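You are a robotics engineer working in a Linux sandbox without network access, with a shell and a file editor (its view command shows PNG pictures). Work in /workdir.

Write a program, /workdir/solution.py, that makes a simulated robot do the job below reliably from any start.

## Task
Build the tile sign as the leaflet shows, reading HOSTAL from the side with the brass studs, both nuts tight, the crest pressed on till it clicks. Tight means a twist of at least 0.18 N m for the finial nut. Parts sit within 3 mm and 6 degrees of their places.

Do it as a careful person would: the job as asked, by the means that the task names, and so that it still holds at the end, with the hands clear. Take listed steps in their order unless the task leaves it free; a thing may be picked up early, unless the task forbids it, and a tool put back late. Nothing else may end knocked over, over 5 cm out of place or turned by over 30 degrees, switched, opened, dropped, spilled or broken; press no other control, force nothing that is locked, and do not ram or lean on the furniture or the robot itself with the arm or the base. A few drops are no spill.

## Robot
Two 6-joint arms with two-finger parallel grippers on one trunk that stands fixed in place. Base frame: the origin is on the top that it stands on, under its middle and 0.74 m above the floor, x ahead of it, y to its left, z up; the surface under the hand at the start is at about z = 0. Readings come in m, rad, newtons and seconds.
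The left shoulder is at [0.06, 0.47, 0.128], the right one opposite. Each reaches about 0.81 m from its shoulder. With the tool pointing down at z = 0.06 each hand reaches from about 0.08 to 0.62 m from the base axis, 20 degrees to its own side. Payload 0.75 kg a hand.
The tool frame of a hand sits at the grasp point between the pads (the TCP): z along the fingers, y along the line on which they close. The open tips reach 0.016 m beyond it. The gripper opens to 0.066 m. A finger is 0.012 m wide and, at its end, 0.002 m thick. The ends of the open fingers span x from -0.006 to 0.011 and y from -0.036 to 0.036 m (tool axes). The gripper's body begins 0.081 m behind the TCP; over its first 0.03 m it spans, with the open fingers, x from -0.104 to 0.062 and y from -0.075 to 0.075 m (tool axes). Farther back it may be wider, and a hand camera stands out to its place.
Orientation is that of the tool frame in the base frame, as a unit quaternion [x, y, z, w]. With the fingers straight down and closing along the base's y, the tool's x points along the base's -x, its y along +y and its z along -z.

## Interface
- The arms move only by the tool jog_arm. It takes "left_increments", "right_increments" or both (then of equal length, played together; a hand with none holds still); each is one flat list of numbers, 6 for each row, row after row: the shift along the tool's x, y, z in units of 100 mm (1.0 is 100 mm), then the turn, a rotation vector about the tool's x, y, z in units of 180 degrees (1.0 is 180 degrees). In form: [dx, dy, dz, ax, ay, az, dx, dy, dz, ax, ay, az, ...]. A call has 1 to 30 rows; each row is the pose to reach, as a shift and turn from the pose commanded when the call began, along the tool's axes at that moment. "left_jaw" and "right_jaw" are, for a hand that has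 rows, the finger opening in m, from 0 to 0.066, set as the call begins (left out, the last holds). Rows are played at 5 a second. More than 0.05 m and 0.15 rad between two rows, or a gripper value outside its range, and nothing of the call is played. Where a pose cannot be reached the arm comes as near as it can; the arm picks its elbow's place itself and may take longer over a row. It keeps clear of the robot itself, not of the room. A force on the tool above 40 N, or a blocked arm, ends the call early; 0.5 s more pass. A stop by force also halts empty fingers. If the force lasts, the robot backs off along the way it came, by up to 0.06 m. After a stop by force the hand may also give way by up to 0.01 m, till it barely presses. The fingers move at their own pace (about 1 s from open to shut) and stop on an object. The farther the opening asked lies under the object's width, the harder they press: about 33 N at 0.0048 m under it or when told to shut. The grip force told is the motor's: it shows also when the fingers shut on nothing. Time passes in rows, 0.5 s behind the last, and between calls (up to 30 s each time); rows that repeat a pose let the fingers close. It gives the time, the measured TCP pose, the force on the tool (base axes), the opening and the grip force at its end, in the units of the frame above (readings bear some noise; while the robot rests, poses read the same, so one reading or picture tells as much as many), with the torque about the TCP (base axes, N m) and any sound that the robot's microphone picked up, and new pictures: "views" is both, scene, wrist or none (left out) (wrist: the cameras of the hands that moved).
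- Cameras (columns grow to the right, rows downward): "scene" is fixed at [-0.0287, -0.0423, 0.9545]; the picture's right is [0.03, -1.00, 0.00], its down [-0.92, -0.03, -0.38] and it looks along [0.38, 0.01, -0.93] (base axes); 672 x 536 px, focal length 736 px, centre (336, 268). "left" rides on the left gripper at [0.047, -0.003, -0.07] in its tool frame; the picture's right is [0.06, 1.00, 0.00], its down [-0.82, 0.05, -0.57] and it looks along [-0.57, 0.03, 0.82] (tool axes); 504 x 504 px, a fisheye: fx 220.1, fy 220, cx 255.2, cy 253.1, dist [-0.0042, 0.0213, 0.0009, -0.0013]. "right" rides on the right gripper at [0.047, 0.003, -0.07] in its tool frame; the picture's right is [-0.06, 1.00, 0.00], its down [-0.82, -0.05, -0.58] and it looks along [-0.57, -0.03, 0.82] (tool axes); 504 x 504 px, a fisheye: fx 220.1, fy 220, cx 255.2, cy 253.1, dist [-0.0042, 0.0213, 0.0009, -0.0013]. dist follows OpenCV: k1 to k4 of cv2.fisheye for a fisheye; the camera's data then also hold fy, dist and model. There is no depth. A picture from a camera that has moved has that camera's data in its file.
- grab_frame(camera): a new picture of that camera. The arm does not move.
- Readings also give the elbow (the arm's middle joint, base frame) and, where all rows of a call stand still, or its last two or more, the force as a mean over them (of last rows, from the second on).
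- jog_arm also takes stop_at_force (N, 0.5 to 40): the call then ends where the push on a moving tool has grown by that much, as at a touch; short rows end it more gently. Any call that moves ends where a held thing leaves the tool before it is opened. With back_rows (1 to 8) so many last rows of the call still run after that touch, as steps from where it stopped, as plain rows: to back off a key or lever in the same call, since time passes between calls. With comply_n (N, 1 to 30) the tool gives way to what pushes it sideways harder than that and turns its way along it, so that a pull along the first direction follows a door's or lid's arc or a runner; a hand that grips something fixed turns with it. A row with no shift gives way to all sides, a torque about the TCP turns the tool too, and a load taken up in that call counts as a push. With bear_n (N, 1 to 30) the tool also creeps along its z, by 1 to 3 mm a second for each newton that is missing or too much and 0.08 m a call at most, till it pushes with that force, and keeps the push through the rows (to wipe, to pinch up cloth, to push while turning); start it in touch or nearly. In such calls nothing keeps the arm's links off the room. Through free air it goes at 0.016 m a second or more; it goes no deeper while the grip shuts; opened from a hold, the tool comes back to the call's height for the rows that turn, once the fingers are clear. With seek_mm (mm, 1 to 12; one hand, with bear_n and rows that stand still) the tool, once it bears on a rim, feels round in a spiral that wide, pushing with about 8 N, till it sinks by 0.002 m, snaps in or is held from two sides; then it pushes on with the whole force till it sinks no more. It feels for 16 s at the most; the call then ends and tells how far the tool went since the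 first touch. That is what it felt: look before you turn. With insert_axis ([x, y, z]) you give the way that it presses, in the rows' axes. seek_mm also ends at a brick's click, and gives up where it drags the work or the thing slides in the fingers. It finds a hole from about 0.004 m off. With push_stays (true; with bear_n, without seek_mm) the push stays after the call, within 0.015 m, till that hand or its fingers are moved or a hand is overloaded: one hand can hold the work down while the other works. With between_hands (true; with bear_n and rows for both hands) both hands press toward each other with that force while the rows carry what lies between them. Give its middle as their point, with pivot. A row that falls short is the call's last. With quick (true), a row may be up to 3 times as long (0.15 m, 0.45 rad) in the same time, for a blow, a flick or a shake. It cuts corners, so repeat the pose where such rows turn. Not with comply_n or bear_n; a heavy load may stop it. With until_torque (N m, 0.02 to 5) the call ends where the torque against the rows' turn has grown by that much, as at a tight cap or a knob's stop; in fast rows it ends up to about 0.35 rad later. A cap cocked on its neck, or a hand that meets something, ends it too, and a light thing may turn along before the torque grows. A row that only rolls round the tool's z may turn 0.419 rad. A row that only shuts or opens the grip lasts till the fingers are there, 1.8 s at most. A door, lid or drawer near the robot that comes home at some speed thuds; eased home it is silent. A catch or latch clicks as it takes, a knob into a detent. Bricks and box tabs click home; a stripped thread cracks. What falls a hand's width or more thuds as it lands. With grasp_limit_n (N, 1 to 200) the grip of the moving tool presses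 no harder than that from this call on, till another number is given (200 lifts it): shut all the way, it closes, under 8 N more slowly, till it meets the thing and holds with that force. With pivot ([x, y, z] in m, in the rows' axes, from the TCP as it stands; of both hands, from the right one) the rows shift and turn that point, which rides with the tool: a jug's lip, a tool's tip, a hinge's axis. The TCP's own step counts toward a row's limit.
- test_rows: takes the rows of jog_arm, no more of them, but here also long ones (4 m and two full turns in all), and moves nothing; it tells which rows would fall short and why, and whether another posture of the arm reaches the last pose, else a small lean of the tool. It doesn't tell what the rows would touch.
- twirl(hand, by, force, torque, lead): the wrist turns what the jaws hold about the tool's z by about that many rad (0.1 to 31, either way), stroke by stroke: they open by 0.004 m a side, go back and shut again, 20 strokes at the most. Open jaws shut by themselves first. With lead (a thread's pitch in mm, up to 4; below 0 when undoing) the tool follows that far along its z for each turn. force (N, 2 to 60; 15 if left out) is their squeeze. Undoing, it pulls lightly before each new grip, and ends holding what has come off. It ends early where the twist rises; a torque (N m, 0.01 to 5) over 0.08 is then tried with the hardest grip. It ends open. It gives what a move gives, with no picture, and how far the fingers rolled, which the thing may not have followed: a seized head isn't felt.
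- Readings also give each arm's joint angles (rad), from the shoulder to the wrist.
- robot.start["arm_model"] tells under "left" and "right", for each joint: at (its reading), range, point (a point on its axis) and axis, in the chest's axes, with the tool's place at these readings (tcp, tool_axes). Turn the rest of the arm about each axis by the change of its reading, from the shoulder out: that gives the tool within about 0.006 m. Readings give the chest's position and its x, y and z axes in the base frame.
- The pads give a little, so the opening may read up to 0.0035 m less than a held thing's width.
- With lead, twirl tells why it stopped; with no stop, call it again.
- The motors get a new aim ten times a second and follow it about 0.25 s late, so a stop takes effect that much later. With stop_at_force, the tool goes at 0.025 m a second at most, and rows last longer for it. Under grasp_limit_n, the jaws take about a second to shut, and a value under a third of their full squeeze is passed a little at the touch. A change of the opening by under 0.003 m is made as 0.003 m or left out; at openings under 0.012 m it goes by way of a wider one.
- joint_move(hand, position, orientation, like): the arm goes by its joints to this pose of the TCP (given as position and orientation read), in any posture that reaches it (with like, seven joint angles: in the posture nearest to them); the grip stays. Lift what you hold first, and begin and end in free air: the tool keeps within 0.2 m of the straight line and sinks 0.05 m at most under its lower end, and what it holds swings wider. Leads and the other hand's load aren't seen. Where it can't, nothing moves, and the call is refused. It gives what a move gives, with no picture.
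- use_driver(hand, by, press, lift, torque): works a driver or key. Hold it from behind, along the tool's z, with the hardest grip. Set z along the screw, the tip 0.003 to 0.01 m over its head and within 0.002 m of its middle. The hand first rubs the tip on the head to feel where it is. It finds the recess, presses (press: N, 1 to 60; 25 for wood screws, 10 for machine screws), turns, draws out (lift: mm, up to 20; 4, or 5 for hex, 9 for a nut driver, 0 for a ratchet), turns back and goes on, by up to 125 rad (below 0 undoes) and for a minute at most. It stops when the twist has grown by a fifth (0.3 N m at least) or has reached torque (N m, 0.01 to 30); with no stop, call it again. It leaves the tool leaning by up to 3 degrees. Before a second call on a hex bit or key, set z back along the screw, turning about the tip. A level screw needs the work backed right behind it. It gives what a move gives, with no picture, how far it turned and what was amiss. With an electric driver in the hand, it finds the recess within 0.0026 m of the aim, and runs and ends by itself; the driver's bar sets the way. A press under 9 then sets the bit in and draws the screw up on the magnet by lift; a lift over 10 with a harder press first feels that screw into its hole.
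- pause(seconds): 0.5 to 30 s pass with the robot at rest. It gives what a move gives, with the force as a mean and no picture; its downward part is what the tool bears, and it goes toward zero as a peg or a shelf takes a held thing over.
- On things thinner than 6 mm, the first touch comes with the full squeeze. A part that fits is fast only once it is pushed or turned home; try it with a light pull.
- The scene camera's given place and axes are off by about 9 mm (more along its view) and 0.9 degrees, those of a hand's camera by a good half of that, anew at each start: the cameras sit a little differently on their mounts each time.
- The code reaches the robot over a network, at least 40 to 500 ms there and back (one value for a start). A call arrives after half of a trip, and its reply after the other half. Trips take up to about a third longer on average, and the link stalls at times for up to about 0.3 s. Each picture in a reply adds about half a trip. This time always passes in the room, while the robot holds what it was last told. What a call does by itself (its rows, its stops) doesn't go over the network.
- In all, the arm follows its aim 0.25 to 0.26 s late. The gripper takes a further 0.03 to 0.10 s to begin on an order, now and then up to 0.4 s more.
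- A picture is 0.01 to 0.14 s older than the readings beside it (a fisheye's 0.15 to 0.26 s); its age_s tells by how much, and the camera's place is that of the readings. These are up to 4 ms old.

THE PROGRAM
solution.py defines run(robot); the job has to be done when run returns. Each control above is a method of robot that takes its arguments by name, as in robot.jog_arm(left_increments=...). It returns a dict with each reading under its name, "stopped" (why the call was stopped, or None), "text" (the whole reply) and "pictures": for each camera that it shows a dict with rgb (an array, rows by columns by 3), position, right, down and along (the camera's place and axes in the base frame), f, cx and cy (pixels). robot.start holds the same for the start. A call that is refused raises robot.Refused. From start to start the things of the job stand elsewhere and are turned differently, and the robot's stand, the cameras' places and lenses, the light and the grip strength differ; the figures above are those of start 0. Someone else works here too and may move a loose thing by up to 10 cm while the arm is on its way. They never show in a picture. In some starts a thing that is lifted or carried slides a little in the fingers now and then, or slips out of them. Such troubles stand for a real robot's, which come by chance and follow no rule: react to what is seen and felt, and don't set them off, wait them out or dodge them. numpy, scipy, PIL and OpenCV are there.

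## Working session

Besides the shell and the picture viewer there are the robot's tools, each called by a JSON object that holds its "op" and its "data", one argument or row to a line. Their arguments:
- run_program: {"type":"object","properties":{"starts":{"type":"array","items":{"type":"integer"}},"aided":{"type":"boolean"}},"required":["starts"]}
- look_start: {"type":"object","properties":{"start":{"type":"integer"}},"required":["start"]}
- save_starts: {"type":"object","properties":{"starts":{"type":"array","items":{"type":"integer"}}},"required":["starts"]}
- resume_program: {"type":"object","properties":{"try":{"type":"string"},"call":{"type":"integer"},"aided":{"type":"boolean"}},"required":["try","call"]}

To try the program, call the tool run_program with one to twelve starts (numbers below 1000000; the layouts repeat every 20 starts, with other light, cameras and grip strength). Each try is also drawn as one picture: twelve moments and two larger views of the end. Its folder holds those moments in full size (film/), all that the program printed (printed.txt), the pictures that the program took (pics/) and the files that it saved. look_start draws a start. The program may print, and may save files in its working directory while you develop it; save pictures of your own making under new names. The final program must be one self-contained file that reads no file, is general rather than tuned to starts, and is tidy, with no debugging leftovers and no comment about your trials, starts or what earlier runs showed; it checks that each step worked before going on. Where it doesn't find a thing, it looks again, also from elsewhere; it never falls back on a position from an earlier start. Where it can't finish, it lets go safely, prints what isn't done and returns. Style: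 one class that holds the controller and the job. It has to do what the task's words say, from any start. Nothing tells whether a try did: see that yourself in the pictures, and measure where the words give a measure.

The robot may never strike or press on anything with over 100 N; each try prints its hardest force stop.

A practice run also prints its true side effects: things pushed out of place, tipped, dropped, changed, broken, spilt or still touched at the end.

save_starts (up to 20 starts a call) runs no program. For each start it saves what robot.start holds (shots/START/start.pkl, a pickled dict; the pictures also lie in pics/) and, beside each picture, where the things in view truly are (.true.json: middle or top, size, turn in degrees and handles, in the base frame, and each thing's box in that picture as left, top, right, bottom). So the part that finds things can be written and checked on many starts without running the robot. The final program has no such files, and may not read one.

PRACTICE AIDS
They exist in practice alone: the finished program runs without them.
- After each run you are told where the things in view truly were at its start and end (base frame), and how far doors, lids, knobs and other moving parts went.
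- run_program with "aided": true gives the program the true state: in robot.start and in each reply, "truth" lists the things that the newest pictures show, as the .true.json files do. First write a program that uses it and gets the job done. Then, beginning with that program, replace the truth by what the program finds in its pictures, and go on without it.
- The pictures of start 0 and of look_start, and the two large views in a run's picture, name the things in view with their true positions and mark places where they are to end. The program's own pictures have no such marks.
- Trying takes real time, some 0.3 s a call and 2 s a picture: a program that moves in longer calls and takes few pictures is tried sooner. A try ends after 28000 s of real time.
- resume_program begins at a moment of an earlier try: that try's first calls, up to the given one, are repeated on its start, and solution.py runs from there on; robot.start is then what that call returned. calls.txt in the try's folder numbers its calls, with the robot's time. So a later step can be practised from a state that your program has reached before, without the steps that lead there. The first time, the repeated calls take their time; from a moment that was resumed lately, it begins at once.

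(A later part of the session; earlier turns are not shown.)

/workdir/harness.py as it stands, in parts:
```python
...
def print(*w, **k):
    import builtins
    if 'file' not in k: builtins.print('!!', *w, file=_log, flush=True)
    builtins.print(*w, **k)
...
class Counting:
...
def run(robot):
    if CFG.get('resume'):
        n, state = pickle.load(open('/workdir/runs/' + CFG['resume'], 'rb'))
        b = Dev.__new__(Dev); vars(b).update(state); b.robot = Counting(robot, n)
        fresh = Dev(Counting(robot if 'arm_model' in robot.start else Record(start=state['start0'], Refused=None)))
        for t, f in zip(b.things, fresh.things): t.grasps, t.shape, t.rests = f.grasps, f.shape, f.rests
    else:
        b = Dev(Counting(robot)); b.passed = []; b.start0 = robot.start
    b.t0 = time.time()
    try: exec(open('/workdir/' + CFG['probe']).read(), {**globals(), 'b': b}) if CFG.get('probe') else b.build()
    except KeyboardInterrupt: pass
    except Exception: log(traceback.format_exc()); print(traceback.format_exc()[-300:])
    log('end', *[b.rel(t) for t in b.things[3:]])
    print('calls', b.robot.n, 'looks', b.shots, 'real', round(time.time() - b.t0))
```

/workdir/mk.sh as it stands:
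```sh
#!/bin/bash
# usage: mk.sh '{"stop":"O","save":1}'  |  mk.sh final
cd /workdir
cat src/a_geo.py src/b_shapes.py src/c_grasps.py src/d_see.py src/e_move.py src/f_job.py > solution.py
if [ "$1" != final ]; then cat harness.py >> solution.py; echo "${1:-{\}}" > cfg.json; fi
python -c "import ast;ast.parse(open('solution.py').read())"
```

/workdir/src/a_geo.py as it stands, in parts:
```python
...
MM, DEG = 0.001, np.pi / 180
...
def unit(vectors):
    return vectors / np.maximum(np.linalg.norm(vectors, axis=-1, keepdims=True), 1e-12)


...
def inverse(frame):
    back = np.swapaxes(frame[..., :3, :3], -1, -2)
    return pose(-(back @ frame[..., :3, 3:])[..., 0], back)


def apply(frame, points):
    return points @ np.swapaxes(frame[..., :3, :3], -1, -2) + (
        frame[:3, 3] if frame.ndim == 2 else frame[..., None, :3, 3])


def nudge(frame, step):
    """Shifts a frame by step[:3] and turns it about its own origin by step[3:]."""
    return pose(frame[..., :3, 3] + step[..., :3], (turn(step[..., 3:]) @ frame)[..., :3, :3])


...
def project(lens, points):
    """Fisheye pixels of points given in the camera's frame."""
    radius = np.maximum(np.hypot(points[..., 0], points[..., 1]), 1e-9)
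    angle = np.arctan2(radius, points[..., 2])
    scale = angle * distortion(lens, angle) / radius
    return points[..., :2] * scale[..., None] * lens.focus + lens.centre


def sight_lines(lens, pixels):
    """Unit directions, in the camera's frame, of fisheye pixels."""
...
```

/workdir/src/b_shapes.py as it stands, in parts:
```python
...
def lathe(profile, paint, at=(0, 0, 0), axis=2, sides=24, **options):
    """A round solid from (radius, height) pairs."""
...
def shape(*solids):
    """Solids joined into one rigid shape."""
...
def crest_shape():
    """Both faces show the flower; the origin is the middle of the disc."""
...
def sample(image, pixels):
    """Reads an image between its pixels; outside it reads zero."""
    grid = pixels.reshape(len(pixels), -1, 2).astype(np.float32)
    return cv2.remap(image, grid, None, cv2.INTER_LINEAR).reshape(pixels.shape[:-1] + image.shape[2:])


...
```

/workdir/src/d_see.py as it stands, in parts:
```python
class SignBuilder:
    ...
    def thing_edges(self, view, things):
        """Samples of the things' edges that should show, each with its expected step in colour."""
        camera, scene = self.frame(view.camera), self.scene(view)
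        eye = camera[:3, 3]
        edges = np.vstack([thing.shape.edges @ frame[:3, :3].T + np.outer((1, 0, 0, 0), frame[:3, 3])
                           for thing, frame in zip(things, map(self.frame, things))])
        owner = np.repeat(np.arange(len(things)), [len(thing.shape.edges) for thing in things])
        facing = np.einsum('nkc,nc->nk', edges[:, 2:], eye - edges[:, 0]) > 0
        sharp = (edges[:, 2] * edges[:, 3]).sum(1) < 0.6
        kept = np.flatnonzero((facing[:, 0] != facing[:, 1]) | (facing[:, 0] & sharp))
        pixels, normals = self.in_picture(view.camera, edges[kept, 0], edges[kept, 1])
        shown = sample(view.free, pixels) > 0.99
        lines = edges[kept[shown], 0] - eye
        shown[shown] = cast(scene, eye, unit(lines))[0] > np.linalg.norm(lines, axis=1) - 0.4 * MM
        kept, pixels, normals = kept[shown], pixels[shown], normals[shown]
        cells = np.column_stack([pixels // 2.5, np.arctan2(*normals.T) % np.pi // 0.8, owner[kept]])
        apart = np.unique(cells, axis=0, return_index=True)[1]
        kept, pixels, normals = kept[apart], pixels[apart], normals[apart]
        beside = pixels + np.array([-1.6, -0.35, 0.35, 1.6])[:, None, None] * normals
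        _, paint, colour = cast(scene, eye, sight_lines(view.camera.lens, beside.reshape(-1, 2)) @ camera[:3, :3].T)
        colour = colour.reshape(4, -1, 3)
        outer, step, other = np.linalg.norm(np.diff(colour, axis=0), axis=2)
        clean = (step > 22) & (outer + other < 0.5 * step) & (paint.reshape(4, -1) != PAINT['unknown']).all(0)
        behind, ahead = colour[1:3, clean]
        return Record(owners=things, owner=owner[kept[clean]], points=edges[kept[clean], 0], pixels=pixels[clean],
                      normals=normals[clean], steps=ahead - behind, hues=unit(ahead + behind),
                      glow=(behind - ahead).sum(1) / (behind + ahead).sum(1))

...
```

```bash
cd /workdir; cat src/e_move.py; cat p_cal.py
```

```text
    # --------------------------------------------------------------------------------- moving

    def jog(self, arm, rows, **options):
        """Plays commanded postures in one call."""
        tools = links(arm.shoulder, np.vstack([arm.aim, rows]))[-1]
        steps = difference(inverse(tools[0]) @ tools[1:], pose()) / np.repeat((0.1, np.pi), 3)
        options[arm.name + '_increments'] = steps.ravel().tolist()
        reply = self.take_readings(self.robot.jog_arm(**options))
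        arm.aim = rows[-1]
        if reply['stopped']:
            self.lose_aim(arm)
        if arm.holding and arm.opening < arm.grasp.width - 4.5 * MM:
            thing, arm.holding = arm.holding, None
            if thing.parent is arm:
                thing.pose = None
                raise RuntimeError(f'the {thing.name} slipped out of the fingers')
        return reply

    @staticmethod
    def lose_aim(arm):
        """After a move that ended by itself, the command can only be guessed from the readings."""
        arm.aim, arm.heading, arm.synced = arm.joints - arm.droop, np.zeros(6), False

    def synchronise(self, arm):
        """Makes the robot's commanded pose known again, by an absolute move on the spot."""
        self.lose_aim(arm)
        tool = links(arm.shoulder, arm.aim)[-1]
        self.take_readings(self.robot.joint_move(
            hand=arm.name, position=tool[:3, 3].tolist(), like=np.insert(arm.signs * arm.aim, 2, 0).tolist(),
            orientation=Rotation.from_matrix(tool[:3, :3]).as_quat().tolist()))
        arm.synced = True

    def follow(self, arm, path, pace, touching=False):
        """Follows closely spaced postures, commanding each joint ahead by its friction and droop.

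        The droop is learned anew from where the arm comes to rest, unless it may touch something.
        """
        commands, anchor = [arm.aim], path[0]
        for joints in path:
            moved = np.abs(joints - anchor) > 0.001
            arm.heading = np.where(moved, np.sign(joints - anchor), arm.heading)
            anchor = np.where(moved, joints, anchor)
            commands.append(joints - arm.droop + FRICTION * arm.heading)
        rows = np.vstack([evenly(arm.shoulder, np.array(commands), pace)[1:], commands[-1]])
        for first in range(0, len(rows), 22):
            reply = self.jog(arm, rows[first:first + 22])
            if reply['stopped']:
                raise RuntimeError(f'the {arm.name} arm was stopped: {reply["stopped"]}')
        if not touching:
            droop = arm.joints - arm.aim + FRICTION * arm.heading
            if np.abs(droop).max() > 0.12:
                self.lose_aim(arm)
                raise RuntimeError(f'the {arm.name} arm fell short of its aim')
            arm.droop = droop
        return reply

    def postures(self, arm, tools):
        """The joint readings at which the tool truly stands at poses."""
        return joints_for(arm.shoulder, tools) - arm.offset

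    def reach(self, arm, tool, pace=0.008, touching=False):
        """Moves the tool in a straight line."""
        start = self.frame(arm)
        path = self.postures(arm, nudge(start, np.linspace(0, 1, 25)[:, None] * difference(tool, start)))
        if np.abs(np.diff(path, axis=0)).max() > 0.1 or (np.abs(path - path.clip(LOWEST, HIGHEST)) > 0.12).any():
            raise RuntimeError(f'a pose is out of the {arm.name} arm\'s reach')
        return self.follow(arm, path, pace, touching)

    def miss(self, arm, tool, points):
        """How far points that ride with the hand are from where a tool pose would put them."""
        return apply(self.frame(arm), points) - apply(tool, points)

    def creep(self, arm, tool, points, touching=False):
        """Sinks to a tool pose's height, taking up only a part of the points' sideways miss.

        Whole corrections would reverse the stiff joints and overshoot.
        """
        here, miss = self.frame(arm), self.miss(arm, tool, points)
        spokes = apply(here, points - points.mean(0))
        twist = np.cross(spokes, miss)[:, 2].sum() / ((spokes ** 2).sum() + 0.04 ** 2)
        step = np.r_[0.6 * miss[:, :2].mean(0), miss[:, 2].min(), 0, 0, 0.6 * twist]
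        return self.reach(arm, nudge(here, -step), 0.003, touching)

    def roll(self, arm, angle, **options):
        """Turns the last joint alone, to an angle."""
        count = int(abs(angle - arm.aim[5]) / 0.4) + 1
        return self.jog(arm, np.linspace(arm.aim, np.r_[arm.aim[:5], angle], count + 1)[1:], **options)

    def set_jaws(self, arm, opening, newtons=200):
        jaw = {arm.name + '_jaw': float(np.clip(opening, 0, 0.066))}
        return self.jog(arm, np.array([arm.aim] * 2), grasp_limit_n=newtons, **jaw)

    def obstacles(self, arm=None, without=None):
        """Points on all that stands about and, for a given arm, on the other arm and its load."""
        parts = [(thing.shape, self.frame(thing)) for thing in self.known()
                 if thing is not without and (arm is None or thing is not arm.holding)]
        parts += [(self.robot_body, pose())] + (self.arm_parts(self.other(arm)) if arm else [])
        return np.vstack([apply(frame, body.points) for body, frame in parts])

    def clearance(self, arm, joints, opening, obstacles, load=None):
        """The least gap between an arm in a posture, with its load, and obstacles or the floor."""
        frames = links(arm.shoulder, joints + arm.offset)
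        parts = [(hand_shape(round(opening / MM)), frames[-1]), (LIMB, frames[3])]
        parts += [(load.shape, frames[-1] @ load.pose)] if load else []
        corners = np.vstack([apply(frame, body.corners) for body, frame in parts])
        return min((corners[:, 2] - self.floor(corners)).min(), *[gap(*part, obstacles) for part in parts])

    def travel(self, arm, goal):
        """Moves through free air to a posture, over or round what is in the way."""
        if not arm.synced:
            self.synchronise(arm)
        room = functools.partial(self.clearance, arm, opening=arm.opening, obstacles=self.obstacles(arm),
                                 load=arm.holding)
        ends = np.array([arm.joints, goal])
        tight = np.array([room(joints) for joints in ends]) - 3 * MM
        lifts = np.array([(0, -1, 0, 0, np.cos(joints[3]), 0) for joints in ends])
        for attempt in range(120):
            height, stray = (0.12 * attempt, 0) if attempt < 5 else (self.random.uniform(0, 0.6), 0.1 + attempt / 250)
            vias = np.clip(ends + height * lifts + stray * self.random.normal(size=(2, 6)), LOWEST, HIGHEST)
            stops = [ends[0], *vias, ends[1]]
            path = np.vstack([np.linspace(start, end, 40) for start, end in zip(stops, stops[1:])])
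            checked = evenly(arm.shoulder, path, 0.02)
            way = np.linspace((0, 1), (1, 0), len(checked)) * 0.02 * (len(checked) - 1)
            needed = np.minimum((tight + 0.2 * way).min(1), 0.025)
            if all(room(checked[k]) >= needed[k] for k in self.random.permutation(len(checked))):
                return self.follow(arm, path, 0.02 if arm.holding else 0.035)
        raise RuntimeError(f'there is no free way for the {arm.name} arm')

    def hover(self, arm, x, y, z, tilt):
        """Takes the hand to a place on its own side, pointing down or tilted forward by some degrees."""
        goal = self.postures(arm, pose((x, arm.side * y, z)) @ turn(Y, np.pi - tilt * DEG))
        if np.abs(goal - arm.joints).max() > 0.08:
            self.travel(arm, goal)

    def park(self, arm):
        self.hover(arm, 0.22, 0.36, 0.25, 0)

    def watch(self, arm, point, keep_clear=np.zeros((0, 3)), nearest=0.15):
        """Takes a hand to where its camera has a close and open view of a point."""
        count = 600
        toward = unit(self.random.normal(size=(count, 3)) * (1, 1, 0.4) - 0.9 * Z)
        ranges = self.random.uniform(nearest, 0.3, count)
        eyes = point - ranges[:, None] * toward
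        tools = np.array([tool_pose(eye, along, self.random.normal(size=3)) for eye, along in zip(eyes, toward)])
        tools = tools @ pose(-arm.camera.pose[:3, 3])
        joints = self.postures(arm, tools)
        costs = strain(joints) + 12 * ranges + 0.1 * np.abs(joints - arm.joints).sum(1) + 4 * (toward[:, 2] + 0.6) ** 2
        obstacles = np.vstack([self.obstacles(arm), keep_clear])
        scene = [(thing.shape, self.frame(thing)) for thing in self.known()] + self.arm_parts(self.other(arm))
        for k in np.argsort(costs)[:np.isfinite(costs).sum()]:
            sights = unit(point + 0.012 * np.r_[np.eye(3), -np.eye(3)] - eyes[k])
            if (cast(scene, eyes[k], sights)[0] > ranges[k] - 0.045).all() and (
                    self.clearance(arm, joints[k], arm.opening, obstacles) > 0.04):
                self.travel(arm, joints[k])
                return True
        return False

    # ------------------------------------------------------------------------------- planning

    def fits(self, arm, tool, width, rise, obstacles):
        """Whether a hand can come to a grasp, and go straight up from it by `rise`."""
        tools = np.r_[tool @ pose(np.outer((0, -0.02, -0.055), Z)), pose(np.outer((0.5, 1), rise * Z)) @ tool]
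        joints = self.postures(arm, tools)
        return np.isfinite(strain(joints)).all() and np.ptp(joints, axis=0).max() < 1 and all(
            self.clearance(arm, each, min(width + 0.018, 0.066), obstacles) > MM for each in joints)

    @staticmethod
    def share(giving, taking):
        """Whether two hands can hold a thing by these grasps without coming near each other."""
        first, second = (hand_shape(round(min(grasp.width + 0.018, 0.066) / MM)) for grasp in (giving, taking))
        points = apply(inverse(giving.pose) @ taking.pose, second.points)
        body = second.points[:, 2] < -0.06
        return gap(first, pose(), points[~body]) > 4 * MM and gap(first, pose(), points[body]) > 0.025

    def free_spots(self, thing, count):
        """Poses, turned at random, of places on the board with room for a thing."""
        obstacles = self.obstacles(without=thing)
        spots = apply(self.board.pose, self.random.uniform((-0.13, -0.36, 0), (0.12, 0.36, 0), (400, 3)))
        room = np.array([np.linalg.norm(obstacles[:, :2] - spot[:2], axis=1).min() for spot in spots])
        chosen = np.argsort(-np.minimum(room, 0.07), kind='stable')[:count]
        return pose(spots[chosen]) @ turn(Z, self.random.uniform(-np.pi, np.pi, count))

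    def stations(self, thing):
        """Poses at which a thing may change grasp: lying on the board, and held in the air."""
        lying = self.resting(thing, self.free_spots(thing, 70) @ thing.rests[0])
        spots = self.random.uniform((0.24, -0.06, 0.22), (0.34, 0.06, 0.3), (300, 3))
        held = pose(spots) @ turn(self.random.normal(size=spots.shape) * 1.3)
        return lying[:None if thing.paint in ('brass', 'cobalt') else 0], held[:0 if thing is self.bar else None]

    def plan(self, thing):
        """The cheapest chain of holds that takes a thing to one of its homes.

        A hold is an arm, a grasp and the thing's pose. Holds come in pairs: where a grasp
        is taken and where it is given up. They are checked only when the search gets to them.
        """
        obstacles, goals = self.obstacles(without=thing), self.frame(self.stand) @ thing.homes
        holder = next((arm for arm in self.arms if arm.holding is thing), None)
        grasps = list(thing.grasps)
        if holder:
            grasps.append(Record(**{**vars(holder.grasp), 'pose': inverse(thing.pose)}))
        lying, held = self.stations(thing)
        frames = np.r_[[self.frame(thing)], goals, lying, held]
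        kinds = np.repeat(['start', 'goal', 'board', 'air'], (1, len(goals), len(lying), len(held)))
        poses = np.array([grasp.pose for grasp in grasps])
        tools = frames[:, None] @ poses
        awkward = np.array([grasp.cost for grasp in grasps]) / 2 + (kinds != 'air')[:, None] * (
            (1 + tools[..., 2, 2]) + 0.3 * np.maximum(tools[..., 2, 0], 0))
        awkward[tools[..., 2, 3] - 0.2 * tools[..., 2, 2] < 0.11] = np.inf
        awkward[np.ix_(kinds == 'goal', [not grasp.final for grasp in grasps])] = np.inf
        costs = [strain(self.postures(arm, tools)) + awkward for arm in self.arms]
        facing = poses[:, :3, 2] @ poses[:, :3, 2].T
        crowding = np.where(facing < 0.1, 3 + 3 * (1 + facing) ** 2, np.inf)

        @functools.lru_cache(maxsize=None)
        def possible(side, grasp, station):
            return self.fits(self.arms[side], tools[station, grasp], grasps[grasp].width,
                             dict(goal=thing.rise, air=0).get(kinds[station], 0.04), obstacles)

        endings = {}
        for side, grasp in np.ndindex(2, len(grasps)):
            options = sorted((costs[side][k, grasp], k) for k in np.flatnonzero(kinds == 'goal'))
            endings[side, grasp] = next(((cost, k) for cost, k in options[:2]
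                                         if cost < np.inf and possible(side, grasp, k)), (np.inf, None))
        queue, visited = [], set()

        def consider(cost, holds):
            if cost < np.inf:
                heapq.heappush(queue, (cost + min(endings[holds[-1][:2]][0], 5), cost, holds))

        for side, grasp in [(self.arms.index(holder), len(grasps) - 1)] if holder else endings:
            consider(0 if holder else costs[side][0, grasp], [(side, grasp, 0)])
        while queue:
            _, cost, holds = heapq.heappop(queue)
            side, grasp, station = holds[-1]
            if kinds[station] == 'goal':
                return [Record(arm=self.arms[side], grasp=grasps[grasp], frame=frames[station], kind=kinds[station])
                        for side, grasp, station in holds]
            if (side, grasp) in visited or (kinds[station] == 'air' and not self.share(grasps[holds[-2][1]], grasps[grasp])):
                continue
            if not (holder and station == 0 or all(possible(*hold) for hold in holds[-2:])):
                continue
            visited.add((side, grasp))
            ending, goal = endings[side, grasp]
            if goal is not None:
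                heapq.heappush(queue, (cost + ending, cost + ending, holds + [(side, grasp, goal)]))
            for taker in (0, 1):
                totals = costs[side][:, grasp, None] + costs[taker] + np.select(
                    [kinds[:, None] == 'board', (kinds[:, None] == 'air') & (taker != side)], [3, crowding[grasp]], np.inf)
                for taken, station in enumerate(totals.argmin(0)[:len(thing.grasps)]):
                    consider(cost + totals[station, taken], holds + [(side, grasp, station), (taker, taken, station)])
        raise RuntimeError(f'no chain of grasps takes the {thing.name} to its place')

b.passed.append('crest')
for arm in b.arms:
    arm.holding = None; arm.joints = None
b.take_readings(b.robot.start)
for arm in b.arms:
    b.lose_aim(arm); b.doubt[arm.slots, arm.slots] += 0.005 ** 2
b.put(b.crest, b.stand, b.frame(b.stand) @ b.crest.homes[0], 1, 1)
saved = []
for arm in b.arms:
    b.look(arm)
    for thing, n in ((b.crest, 7), (b.nuts[0], 2), (b.nuts[1], 2)):
        for k in range(n):
            b.park(arm)
            if b.watch(arm, apply(b.frame(thing), np.array([0, 0, -0.01 if thing is b.crest else 0.012])), nearest=0.12):
                v = b.look(arm); v.misfit = None
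                saved.append(Record(image=v.image, free=v.free, robot=v.robot, lens=v.camera.lens, bloom=v.camera.bloom, cam=inverse(b.frame(b.stand)) @ b.frame(v.camera)))
    for tilt, y in ((80, 0.0), (65, 0.04), (60, -0.05)):
        b.park(arm)
        tool = b.frame(b.stand) @ pose((-0.07, y, 0.17)) @ turn(Y, np.pi - tilt * DEG)
        if np.isfinite(strain(b.postures(arm, tool))) and b.clearance(arm, b.postures(arm, tool), 0.066, b.obstacles(arm)) > 0.015:
            b.set_jaws(arm, 0.066); b.travel(arm, b.postures(arm, tool)); v = b.look(arm)
            saved.append(Record(image=v.image, free=v.free, robot=v.robot, lens=v.camera.lens, bloom=v.camera.bloom, cam=inverse(b.frame(b.stand)) @ b.frame(v.camera)))
    b.park(arm)
pickle.dump((saved, {t.name: inverse(b.frame(b.stand)) @ b.frame(t) for t in b.known()}), open('cal.pkl', 'wb'))
```

```bash
cd /workdir; python - <<'E'
s=open('harness.py').read()
s=s.replace("Counting(robot if 'arm_model' in robot.start else Record(start=state['start0'], Refused=None))","Counting(Record(start=state['start0'], Refused=None))")
open('harness.py','w').write(s)
E
./mk.sh '{"resume":"022_start0/ck_crest.pkl","probe":"p_cal.py"}'; tail -3 runs/022_start0/calls.txt; ls runs; cat ed.py devlib.py brief.sh show.sh
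```

```text
593 1059.2 s grab_frame
594 1062.6 s jog_arm
595 1066.2 s jog_arm
002_start1
003_start0
004_start14
005_start3
006_start3
007_start3
008_start3
009_start11
009_start13
009_start15
009_start19
009_start4
009_start6
010_start0
011_start0
011_start21
012_start0
013_start0
014_start0
015_start0
016_start0
017_start0
018_start0
019_start0
020_start0
021_start0
022_start0
022_start6
023_start0
def sub(path, old, new, count=1):
    path='/workdir/src/'+path if not path.startswith('/') else path
    s=open(path).read(); assert old in s, (path, old); open(path,'w').write(s.replace(old,new,count))
def between(path, start, end, new):
    path='/workdir/src/'+path
    s=open(path).read(); i=s.index(start); j=s.index(end,i+1) if end else len(s); open(path,'w').write(s[:i]+new+s[j:])
import pickle,sys,time,json,glob,os
def truth_poses(things):
    out={}; nuts=['first nut','second nut']
    col=dict(blue='H',yellow='O',green='S',orange='T',red='A',purple='L')
    for t in things:
        n=t['name']; c=np.array(t['centre']); R=turn(Z,(t['yaw']+90)*DEG); z0=t['foot_top_z'][0]
        if 'leaflet' in n: out['leaflet']=pose((c[0],c[1],0))@R
        elif 'board' in n: out['board']=pose((c[0],c[1],0))@R
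        elif 'stand' in n: out['stand']=pose((c[0],c[1],.012))@R
        elif 'bar' in n: out['bar']=pose((c[0],c[1],z0))@R
        elif 'tile' in n: out[col[n.split()[0]]]=pose((c[0],c[1],z0))@R
        elif 'nut' in n:
            k=nuts.pop(0)
            if t['tilt']<10: out[k]=pose((c[0],c[1],z0))
            else: out[k]=pose(c)@turn(Z,(t['yaw']-90)*DEG)@turn(Y,116*DEG)@pose((0,0,-.013))
        elif 'crest' in n: out['crest']=pose(c)@turn(Z,(t['yaw']-90)*DEG)@turn(Y,t['tilt']*DEG)@pose((0,0,.0075))
    return out
def truth_of(s): return truth_poses(json.load(open(glob.glob(f'/workdir/shots/{s%20}/pics/*scene*.true.json')[0]))['things'])
def draw(view,E,s=2):
    im=cv2.resize(view.image[:,:,::-1].clip(0,255).astype(np.uint8),None,fx=s,fy=s,interpolation=cv2.INTER_CUBIC)
    for u,f in zip(E.pixels,E.fitting): cv2.circle(im,tuple(((u+.5)*s*16-8).astype(int)),14,(0,255,0) if f else (0,0,255),-1,cv2.LINE_AA,4)
    return im
np.set_printoptions(suppress=True,precision=3,linewidth=170)
#!/bin/bash
# brief.sh run... : stages, plans and events
for r in "$@"; do echo "### $r"; grep -E '^==|plan|\*\*|!!|REFUSED|Error' /workdir/runs/$r/log.txt | grep -v 'torque grew' | sed -E 's/ at call ([0-9]+) clock.*/@\1/; s/^ *plan [a-zA-Z]+( nut)? /(/; s/:start//; s/  */ /g' | cut -c1-140 | awk '/^==/{printf "\n"} {printf "%s ", $0} END{print ""}' | sed '/^$/d'; done
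#!/bin/bash
# show.sh run from [to]  : log from stage 'from' up to stage 'to'
sed -n "/^== $2/,/^== ${3:-zzz}/p" /workdir/runs/$1/log.txt | sed 's/  */ /g; s/\[ /[/g; s/ \]/]/g' | cut -c1-${W:-170}
```

{"op": "resume_program", "data": {
  "try": "022_start0",
  "call": 595
}}

```text
start 0: the program ran to its end; ended at 1300 s after 82 calls; force stops 0; side effects: none; picture: runs/024_start0/film.png
truly, at the start (base frame, m): sign stand middle [0.356, -0.013, 0.067], turned -90.0 degrees; blue letter tile middle [0.355, 0.327, 0.05], turned -90.0 degrees; yellow letter tile middle [0.407, -0.268, 0.05], turned -90.0 degrees; green letter tile middle [0.357, -0.353, 0.05], turned -90.0 degrees; orange letter tile middle [0.305, 0.242, 0.05], turned -90.0 degrees; red letter tile middle [0.405, 0.242, 0.05], turned -90.0 degrees; purple letter tile middle [0.307, -0.268, 0.05], turned -90.0 degrees; top bar middle [0.246, -0.014, 0.032], turned -90.0 degrees; finial nut middle [0.479, -0.019, 0.027], turned 121.0 degrees; finial nut middle [0.253, -0.342, 0.027], turned 8.0 degrees; flower crest middle [0.452, 0.073, 0.022], turned -149.0 degrees; beige work board middle [0.351, -0.013, 0.013], turned -90.0 degrees; tile sign leaflet middle [0.642, -0.049, 0.133], turned -88.0 degrees
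truly, at the end (base frame, m): sign stand middle [0.355, -0.013, 0.067], turned -90.0 degrees; blue letter tile middle [0.355, 0.127, 0.066], turned -90.0 degrees; yellow letter tile middle [0.355, 0.071, 0.066], turned -89.0 degrees; green letter tile middle [0.355, 0.015, 0.066], turned -91.0 degrees; orange letter tile middle [0.355, -0.041, 0.066], turned -90.0 degrees; red letter tile middle [0.355, -0.098, 0.066], turned -90.0 degrees; purple letter tile middle [0.355, -0.154, 0.066], turned -89.0 degrees; top bar middle [0.354, -0.014, 0.114], turned -90.0 degrees; finial nut middle [0.355, 0.164, 0.125], turned 100.0 degrees; finial nut middle [0.355, -0.19, 0.125], turned -18.0 degrees; flower crest middle [0.354, -0.014, 0.145], turned 93.0 degrees; beige work board middle [0.351, -0.013, 0.013], turned -90.0 degrees
calls 573 looks 154 real 92
```

```bash
cd /workdir; ls runs/024_start0 runs/024_start0/looks | head -60; tail -40 runs/024_start0/log.txt | cut -c1-200; cat sheet.py
```

```text
runs/024_start0:
cal.pkl
calls.txt
film
film.png
log.txt
looks
pics
printed.txt
solution.py

runs/024_start0/looks:
131.jpg
132.jpg
133.jpg
134.jpg
135.jpg
136.jpg
137.jpg
138.jpg
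139.jpg
140.jpg
141.jpg
142.jpg
143.jpg
144.jpg
145.jpg
146.jpg
147.jpg
148.jpg
149.jpg
150.jpg
151.jpg
152.jpg
153.jpg
154.jpg
   #529 travel l to[218.6 360.  257.4] q[-34. -31. 114.  -1.  94. -37.] droop[-7.6 -3.2  8.9  0.2 -1.2 -7.8]
   #531 travel l to[ 269.  -154.2  142.3] q[-79.  47.  39.  29.  64. 113.] droop[ -1.5  28.1 -11.1  -3.3   4.7   8.1]
   #532 look142 l stand:93/246 secon:78/90 second nut@[  -0.2 -177.2   98.1][0.1 0.2 0. ]
   #534 travel l to[216.1 364.1 247.3] q[-34. -31. 115.  -1.  94. -37.] droop[ 2.4  8.2 10.6 -1.   2.2  5.2]
   #535 look143 r stand:90/175 second nut@[  -0.2 -177.1   98.1][0.1 0.2 0. ]
   #537 travel r to[426.7 -87.6 187.6] q[29. 28. 72. 52. 77. 13.] droop[ 0.3 21.  14.6 -8.9 -4.7 -0.8]
   #538 look144 r stand:55/302 A:0/17 second nut@[  -0.2 -177.1   98.1][0.1 0.2 0. ]
   #539 travel r to[ 217.6 -360.7  258.2] q[ 35. -31. 115.  -2.  94.  35.] droop[-4.8  3.  -1.3 -0.1  8.6 -4.3]
   #540 travel r to[406.1 -51.5 181.3] q[42. 33. 52. 23. 85. 52.] droop[ 0.3 12.1 26.9 -8.2 -7.5 -2.6]
   #541 look145 r stand:78/278 A:0/17 crest:47/129 secon:67/55 second nut@[  -0.  -177.2   98.1][ 0.1  0.2 -0. ]
   #542 travel r to[ 217.4 -358.7  259.2] q[ 35. -31. 115.  -2.  94.  35.] droop[-1.6 -2.8  5.8  6.4  6.9 -2.4]
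   #543 travel r to[340.7 -57.9 218.7] q[ 47.   0. 105.  46.  32. -62.] droop[  0.6  17.1  14.3 -10.1  -0.2   5.5]
   #544 look146 r stand:86/117 first:56/45 second nut@[  -0.  -177.2   98. ][ 0.1  0.2 -0. ]
   #545 travel r to[ 218.4 -358.4  255.6] q[ 35. -31. 114.  -2.  94.  35.] droop[ 5.9  1.   6.2 -4.1 -1.8  6.9]
   #546 travel r to[300.7 -18.2 222.7] q[ 72.   5.  94. -36.  42.  10.] droop[-3.6 21.1  9.2  5.6 -1.  -3. ]
   #547 look147 r stand:95/343 second nut@[  -0.  -177.2   98. ][ 0.1  0.2 -0. ]
   #548 travel r to[ 217.4 -361.4  255.1] q[ 35. -31. 114.  -2.  94.  35.] droop[ 7.   0.2  5.6 -2.9  3.6  4.5]
   #549 travel r to[290.2   1.6 209.1] q[ 75.  13.  84. -36.  54. -10.] droop[ 1.4 18.1  9.5  7.1  9.7  0.2]
   #550 look148 r stand:95/378 second nut@[  -0.  -177.2   98. ][ 0.1  0.2 -0. ]
   #551 travel r to[ 219.8 -361.4  255. ] q[ 35. -31. 114.  -2.  94.  35.] droop[ 7.5 -2.1  6.  -4.1  4.7  5.4]
   #553 travel r to[271.3 -36.  166.3] q[ 73.   7.  98. -30.  46. -96.] droop[ 3.3 18.  14.4 -3.4  2.2  9. ]
   #554 look149 r stand:92/479 second nut@[  -0.  -177.3   98. ][ 0.1  0.2 -0. ]
   #556 travel r to[ 219.4 -360.5  256.6] q[ 35. -31. 115.  -2.  94.  34.] droop[-0.6  2.3  2.6 -0.3  6.   2. ]
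   #557 travel r to[289.3  -9.1 224.6] q[ 73.   8.  87. -32.  50.  -4.] droop[ 1.7 17.6 17.4 -0.5 -0.4  7.5]
   #558 look150 r stand:95/366 second nut@[  -0.  -177.3   98. ][ 0.1  0.2 -0. ]
   #559 travel r to[ 220.9 -361.   258.1] q[ 35. -31. 114.  -2.  94.  35.] droop[ -3.2   3.5  -0.5  -2.7   4.  -10.6]
   #561 travel r to[284.9 128.  173. ] q[ 69.  27.  72.   3.  28. -77.] droop[  4.6  22.9  12.3 -10.9   2.1  16.3]
   #562 look151 r stand:88/151 second nut@[  -0.1 -177.3   98. ][ 0.1  0.2 -0. ]
   #564 travel r to[ 220.8 -359.1  253.6] q[ 35. -31. 115.  -2.  94.  35.] droop[-4.6 15.7  4.8 -0.2 -2.  -7.4]
   #565 travel r to[307.3 151.4 191.1] q[ 78.  38.  55. -49.  45.  45.] droop[ 7.1 22.7 18.9 -2.4  3.4 10. ]
   #566 look152 r stand:90/130 second nut@[  -0.1 -177.3   98. ][ 0.1  0.2 -0. ]
   #567 travel r to[ 220.1 -362.8  257. ] q[ 35. -31. 114.  -2.  94.  35.] droop[-8.7 -2.6 11.7  0.9  0.6 -8.1]
   #568 travel r to[ 321.8 -182.1  202.6] q[ 60. -15. 122. -41.  40.  39.] droop[ 2.  12.3  9.2  8.9  5.7  0.6]
   #569 look153 r stand:92/475 secon:73/84 second nut@[  -0.3 -177.2   97.6][ 0.2  0.2 -0. ]
   #570 travel r to[ 220.5 -360.9  252.6] q[ 35. -31. 114.  -2.  95.  35.] droop[ 6.   0.9  8.  -0.2 -0.   5. ]
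   #571 travel r to[ 391.4 -271.4  116.3] q[  7.  16. 107.  53.  80.  35.] droop[-2.5 15.1 14.7 -4.6 -5.6 -8. ]
   #572 look154 r stand:77/281 secon:68/82 second nut@[  -0.3 -177.2   97.6][ 0.2  0.2 -0. ]
   #573 travel r to[ 217.8 -360.3  255.3] q[ 35. -31. 114.  -2.  94.  34.] droop[-2.8  0.1  6.5  0.4  1.6  3.3]
end bar@[-0.7 -0.6 91. ][-0.  -1.  -0.1] H@[  0.3 140.7  14.6][ 0.3 -0.3 -0.5] O@[ 0.2 83.9 14.2][ 0.  -0.1  0.5] S@[-0.2 28.6 14.6][ 0.1 -0.3 -0.6] T@[ -0.5 -27.2  14.7][-0.  -0.  -0.2] A@[  0.  -84.
!! calls 573 looks 154 real 92
import sys,cv2,numpy as np
# sheet.py run n1 n2 ... [-c x0 y0 x1 y1] [-s scale] [-w cols]
a=sys.argv[1:]; crop=None; sc=1; cols=2
if '-c' in a: i=a.index('-c'); crop=list(map(int,a[i+1:i+5])); del a[i:i+5]
if '-s' in a: i=a.index('-s'); sc=float(a[i+1]); del a[i:i+2]
if '-w' in a: i=a.index('-w'); cols=int(a[i+1]); del a[i:i+2]
ims=[]
for n in a[1:]:
    im=cv2.imread(f'runs/{a[0]}/looks/{int(n):03d}.jpg')
    if crop: im=im[crop[1]:crop[3],crop[0]:crop[2]]
    im=cv2.resize(im,None,fx=sc,fy=sc,interpolation=cv2.INTER_AREA if sc<1 else cv2.INTER_CUBIC); cv2.putText(im,n,(5,22),0,.8,(255,0,255),2); ims.append(im)
while len(ims)%cols: ims.append(ims[0]*0)
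cv2.imwrite('v/a.jpg',np.vstack([np.hstack(ims[i:i+cols]) for i in range(0,len(ims),cols)]),[1,88])
```

```bash
cd /workdir; cat > t20.py <<'E'
exec(open('/workdir/src/a_geo.py').read()); exec(open('/workdir/src/b_shapes.py').read()); exec(open('devlib.py').read())
views, poses = pickle.load(open('runs/024_start0/cal.pkl','rb'))
C = poses['crest']; print(C)
body = crest_shape()
ims=[]
for k,v in enumerate(views):
    T = inverse(v.cam) @ C
    c = project(v.lens, apply(T, np.array([0,0,-0.008]))); d = np.linalg.norm(T[:3,3])
    if d>0.26: continue
    r = 0.045/d*220; s=380/(2*r)
    M = np.array([[s,0,190-s*c[0]],[0,s,190-s*c[1]]])
    im = cv2.warpAffine(v.image[:,:,::-1].clip(0,255).astype(np.uint8), M, (380,380), flags=cv2.INTER_CUBIC)
    e = body.edges; eye = apply(inverse(T), np.zeros(3))
    facing = np.einsum('nkc,nc->nk', e[:,2:], eye-e[:,0])>0
    keep = (facing[:,0]!=facing[:,1]) | (facing[:,0] & ((e[:,2]*e[:,3]).sum(1)<.6))
    P = project(v.lens, apply(T, e[keep,0])) * s + M[:,2]
    for p in P: cv2.circle(im, tuple((p*16).astype(int)), 10, (0,0,255), -1, cv2.LINE_AA, 4)
    cv2.putText(im, f'{k} {d:.2f}', (4,20), 0, .6, (255,0,255), 2); ims.append(im)
print(len(ims)); ims=ims[:12]
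while len(ims)%4: ims.append(ims[0]*0)
cv2.imwrite('v/a.jpg', np.vstack([np.hstack(ims[i:i+4]) for i in range(0,len(ims),4)]), [1,90])
E
python t20.py
```

```text
[[ 0.999 -0.041  0.006 -0.001]
 [ 0.041  0.999 -0.009 -0.001]
 [-0.006  0.01   1.     0.139]
 [ 0.     0.     0.     1.   ]]
19
```

View /workdir/v/a.jpg

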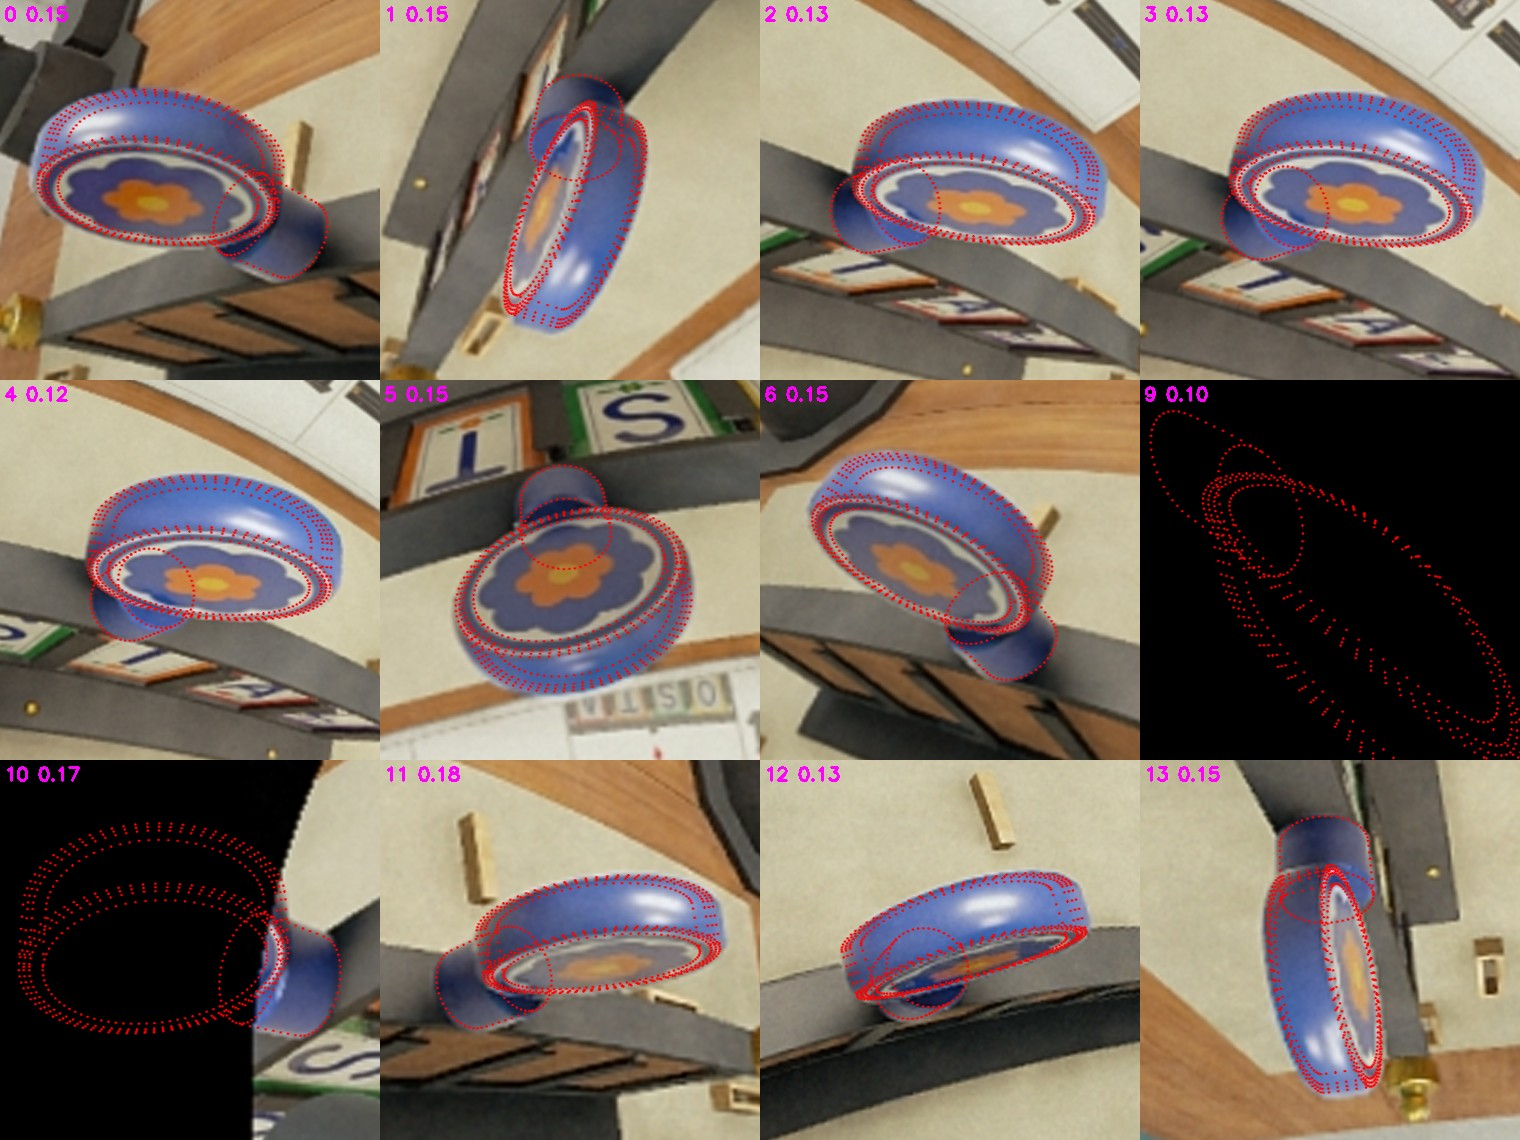

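```bash
cd /workdir; cat > t21.py <<'E'
exec(open('/workdir/src/a_geo.py').read()); exec(open('/workdir/src/b_shapes.py').read()); exec(open('devlib.py').read())
views, poses = pickle.load(open('runs/024_start0/cal.pkl','rb'))
C = poses['crest']
ims=[]
for k,v in enumerate(views):
    T = inverse(v.cam) @ C; eye = inverse(T)[:3,3]
    print(k, (eye/MM).round(), round(v.bloom,2))
for k in (5, 13, 14, 16, 17, 18):
    v = views[k]; T = inverse(v.cam) @ C
    c = project(v.lens, apply(T, np.array([0,0,-0.008]))); d = np.linalg.norm(T[:3,3])
    r = 0.042/d*220; s=500/(2*r)
    M = np.array([[s,0,250-s*c[0]],[0,s,250-s*c[1]]])
    ims.append(cv2.warpAffine(v.image[:,:,::-1].clip(0,255).astype(np.uint8), M, (500,500), flags=cv2.INTER_CUBIC))
cv2.imwrite('v/a.jpg', np.vstack([np.hstack(ims[i:i+3]) for i in range(0,len(ims),3)]), [1,90])
E
python t21.py
```

```text
0 [ 69. 112.  62.] 0.09
1 [-37. 103. 104.] 0.09
2 [-51.  82.  84.] 0.08
3 [-59.  68.  93.] 0.08
4 [-51.  60.  91.] 0.08
5 [-93.  16. 116.] 0.08
6 [ 63. 107.  83.] 0.08
7 [ 78. 295.  37.] 0.08
8 [ 29. 287.  59.] 0.08
9 [-43. -74.  56.] 0.08
10 [ -83. -120.   77.] 0.08
11 [  51. -140.   96.] 0.13
12 [ 25. -58. 111.] 0.13
13 [ -35. -129.   73.] 0.13
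14 [-95. -72.  97.] 0.13
15 [-93. -49. 102.] 0.12
16 [-69. -46.  99.] 0.12
17 [-99. -64. 108.] 0.12
18 [-39.  65.  55.] 0.11
19 [-101.  108.   39.] 0.11
20 [-107. -211.   72.] 0.12
21 [  32. -298.   47.] 0.12
```

View /workdir/v/a.jpg

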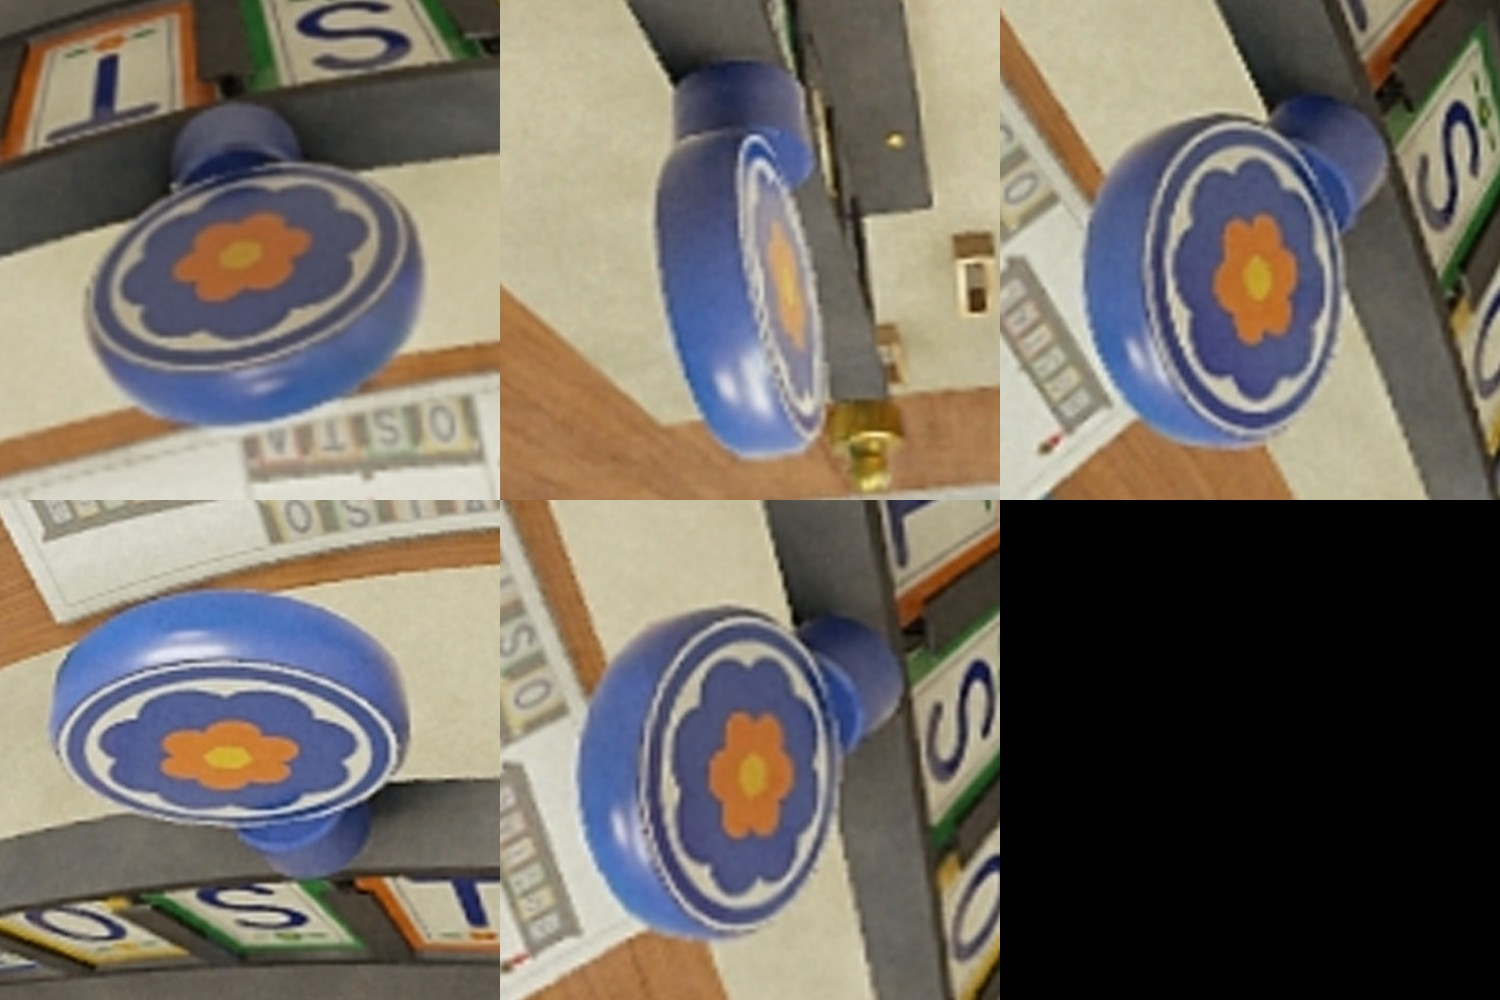

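```bash
cd /workdir; cat > t22.py <<'E'
exec(open('/workdir/src/a_geo.py').read()); exec(open('/workdir/src/b_shapes.py').read()); exec(open('devlib.py').read())
from scipy.optimize import least_squares
views, poses = pickle.load(open('runs/024_start0/cal.pkl','rb'))
C0 = poses['crest']
use=[0,1,2,3,4,5,6,11,12,13,14,15,16,17,18,19]
def body(p):
    rm, rf, h, sr, top, end = p
    xs = np.linspace(-h,h,7)
    return shape(lathe([(rm-(rm-rf)*(x/h)**2, x) for x in xs],'cobalt',axis=0,sides=72), lathe(((sr,-end),(sr,-top)),'cobalt',sides=48))
def sdf(p, q):
    rm, rf, h, sr, top, end = p
    r = np.hypot(q[...,1],q[...,2]); x=q[...,0]
    disc = np.maximum(np.abs(x)-h, (r-(rm-(rm-rf)*(x/h)**2))/np.sqrt(1+(2*(rm-rf)*np.clip(x,-h,h)/h**2)**2))
    stem = np.maximum(np.hypot(q[...,0],q[...,1])-sr, np.maximum(q[...,2]+top, -end-q[...,2]))
    return np.minimum(disc, stem)
def raymin(p, eye, d):
    t0 = -(d@eye)
    t = t0[:,None]+np.linspace(-45,45,181)
    s = sdf(p, eye+t[...,None]*d[:,None]); tb = t[np.arange(len(t)), s.argmin(1)]
    t = tb[:,None]+np.linspace(-.6,.6,49)
    return sdf(p, eye+t[...,None]*d[:,None]).min(1)
def prof(v, px, n, span=3):
    o = np.arange(-span,span+.01,.1)
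    al = n[:,None,::-1]*(1,-1)
    L = px[:,None]+o[:,None]*n[:,None]
    return o, sum(cv2.remap(v.image,(L+s*al).astype(np.float32),None,cv2.INTER_CUBIC) for s in (-1,0,1))/3
p = np.array([27.3,25.6,5.6,11.3,23.5,41.5]); st=np.zeros(6); ring=np.array([24.8,21.8])
for it in range(3):
    C = nudge(C0, st*np.r_[[MM]*3,[DEG]*3]); B = body(p); obs=[]; robs=[]
    for k in use:
        v=views[k]; T=inverse(v.cam)@C; eye=inverse(T)[:3,3]; e=B.edges
        facing=np.einsum('nkc,nc->nk',e[:,2:],eye-e[:,0])>0
        e=e[facing[:,0]!=facing[:,1]]
        e=e[np.abs(raymin(p,eye/MM,unit(e[:,0]-eye)))<.1]
        px=project(v.lens,apply(T,e[:,0])); al=unit(project(v.lens,apply(T,e[:,0]+1e-4*e[:,1]))-px); n=al[:,::-1]*(-1,1)
        out=raymin(p,eye/MM,sight_lines(v.lens,px+n)@T[:3,:3])>0; n=n*np.where(out,1,-1)[:,None]
        o,c=prof(v,px,n); y=c.sum(-1); g=np.gradient(y,axis=1); good=(c[:,-5:].mean(1).sum(1)>480)&(y[:,:5].mean(1)<430)&(c[:,:5,2]-c[:,:5,0]>25).all(1)&(sample(v.free,px)>.99)
        g2=np.abs(np.gradient(c[...,2]-c[...,0],axis=1)); dark=(c[:,-5:].mean(1).sum(1)<400)&(np.abs(c[:,-5:,2]-c[:,-5:,0]).mean(1)<15)&(c[:,:5,2]-c[:,:5,0]>25).all(1)&(e[:,0,2]<-.028)
        off=np.where(good,o[g.argmax(1)],o[g2.argmax(1)]); good=(good|dark)&(np.abs(off)<2.2)
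        obs.append((v,sight_lines(v.lens,(px+off[:,None]*n)[good])))
        a=np.arange(60)*6*DEG; side=np.sign(eye[0])
        for j,r in enumerate(ring):
            q=np.column_stack([np.full(60,side*p[2]),r*np.cos(a),r*np.sin(a)])*MM
            px=project(v.lens,apply(T,q)); rad=project(v.lens,apply(T,q*(1,1+1/r,1+1/r)))-px
            al=unit(project(v.lens,apply(T,q+1e-4*np.column_stack([0*a,-np.sin(a),np.cos(a)])))-px); n=al[:,::-1]*(-1,1)
            scale=(rad*n).sum(1); n=n*np.sign(scale)[:,None]
            o,c=prof(v,px,n,1.5); y=c[...,0]+c[...,1]
            if j==0: off=o[y.argmax(1)]; good=(np.abs(scale)>.9)&(y.max(1)>y[:,-1]+25)&(y.max(1)>y[:,0]+25)
            else: off=o[np.gradient(y,axis=1).argmin(1)]; good=(np.abs(scale)>1.1)&(y[:,0]>y[:,-1]+120)&(np.abs(off)<1.2)
            robs.append((v,j,side,sight_lines(v.lens,(px+off[:,None]*n)[good])))
    def res(x):
        C=nudge(C0,x[:6]*np.r_[[MM]*3,[DEG]*3]); p=x[6:12]; R=[]
        for v,d in obs:
            T=inverse(v.cam)@C
            if len(d): R.append(raymin(p,inverse(T)[:3,3]/MM,d@T[:3,:3]))
        for v,j,side,d in robs:
            T=inverse(v.cam)@C; eye=inverse(T)[:3,3]/MM; d=d@T[:3,:3]
            q=eye+d*((side*p[2]-eye[0])/d[:,:1]); R.append(.6*(np.hypot(q[:,1],q[:,2])-x[12+j]))
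        return np.concatenate(R+[(x[10:11]-23.5)*.3])
    s=least_squares(res,np.r_[st,p,ring],loss='cauchy',f_scale=.25,diff_step=None,x_scale=1,max_nfev=15,jac=lambda x:np.array([(res(x+.05*e)-res(x-.05*e))/.1 for e in np.eye(14)]).T)
    st,p,ring=s.x[:6],s.x[6:12],s.x[12:]
    print(st,p,ring,len(s.fun),np.median(np.abs(s.fun)),[sum(len(r[3]) for r in robs if r[1]==j) for j in (0,1)])
print(nudge(C0, st*np.r_[[MM]*3,[DEG]*3])[:3,3]/MM, poses['bar'][:3,3]/MM)
E
python t22.py
```

```text
[ 0.213 -0.115  0.535 -0.539 -0.073  0.36 ] [27.453 25.275  6.287 11.511 23.5   41.742] [24.921 21.574] 996 0.11210905875588473 [305, 257]
[ 0.263 -0.139  0.672 -0.581 -0.14   0.301] [27.642 24.999  6.422 11.5   23.5   41.77 ] [24.96  21.599] 1163 0.11532655009557188 [367, 345]
[ 0.268 -0.138  0.695 -0.554 -0.141  0.329] [27.859 24.945  6.443 11.53  23.5   41.733] [24.971 21.604] 1171 0.11522476632266351 [374, 347]
[ -0.721  -0.844 139.874] [-0.677 -0.601 90.972]
```

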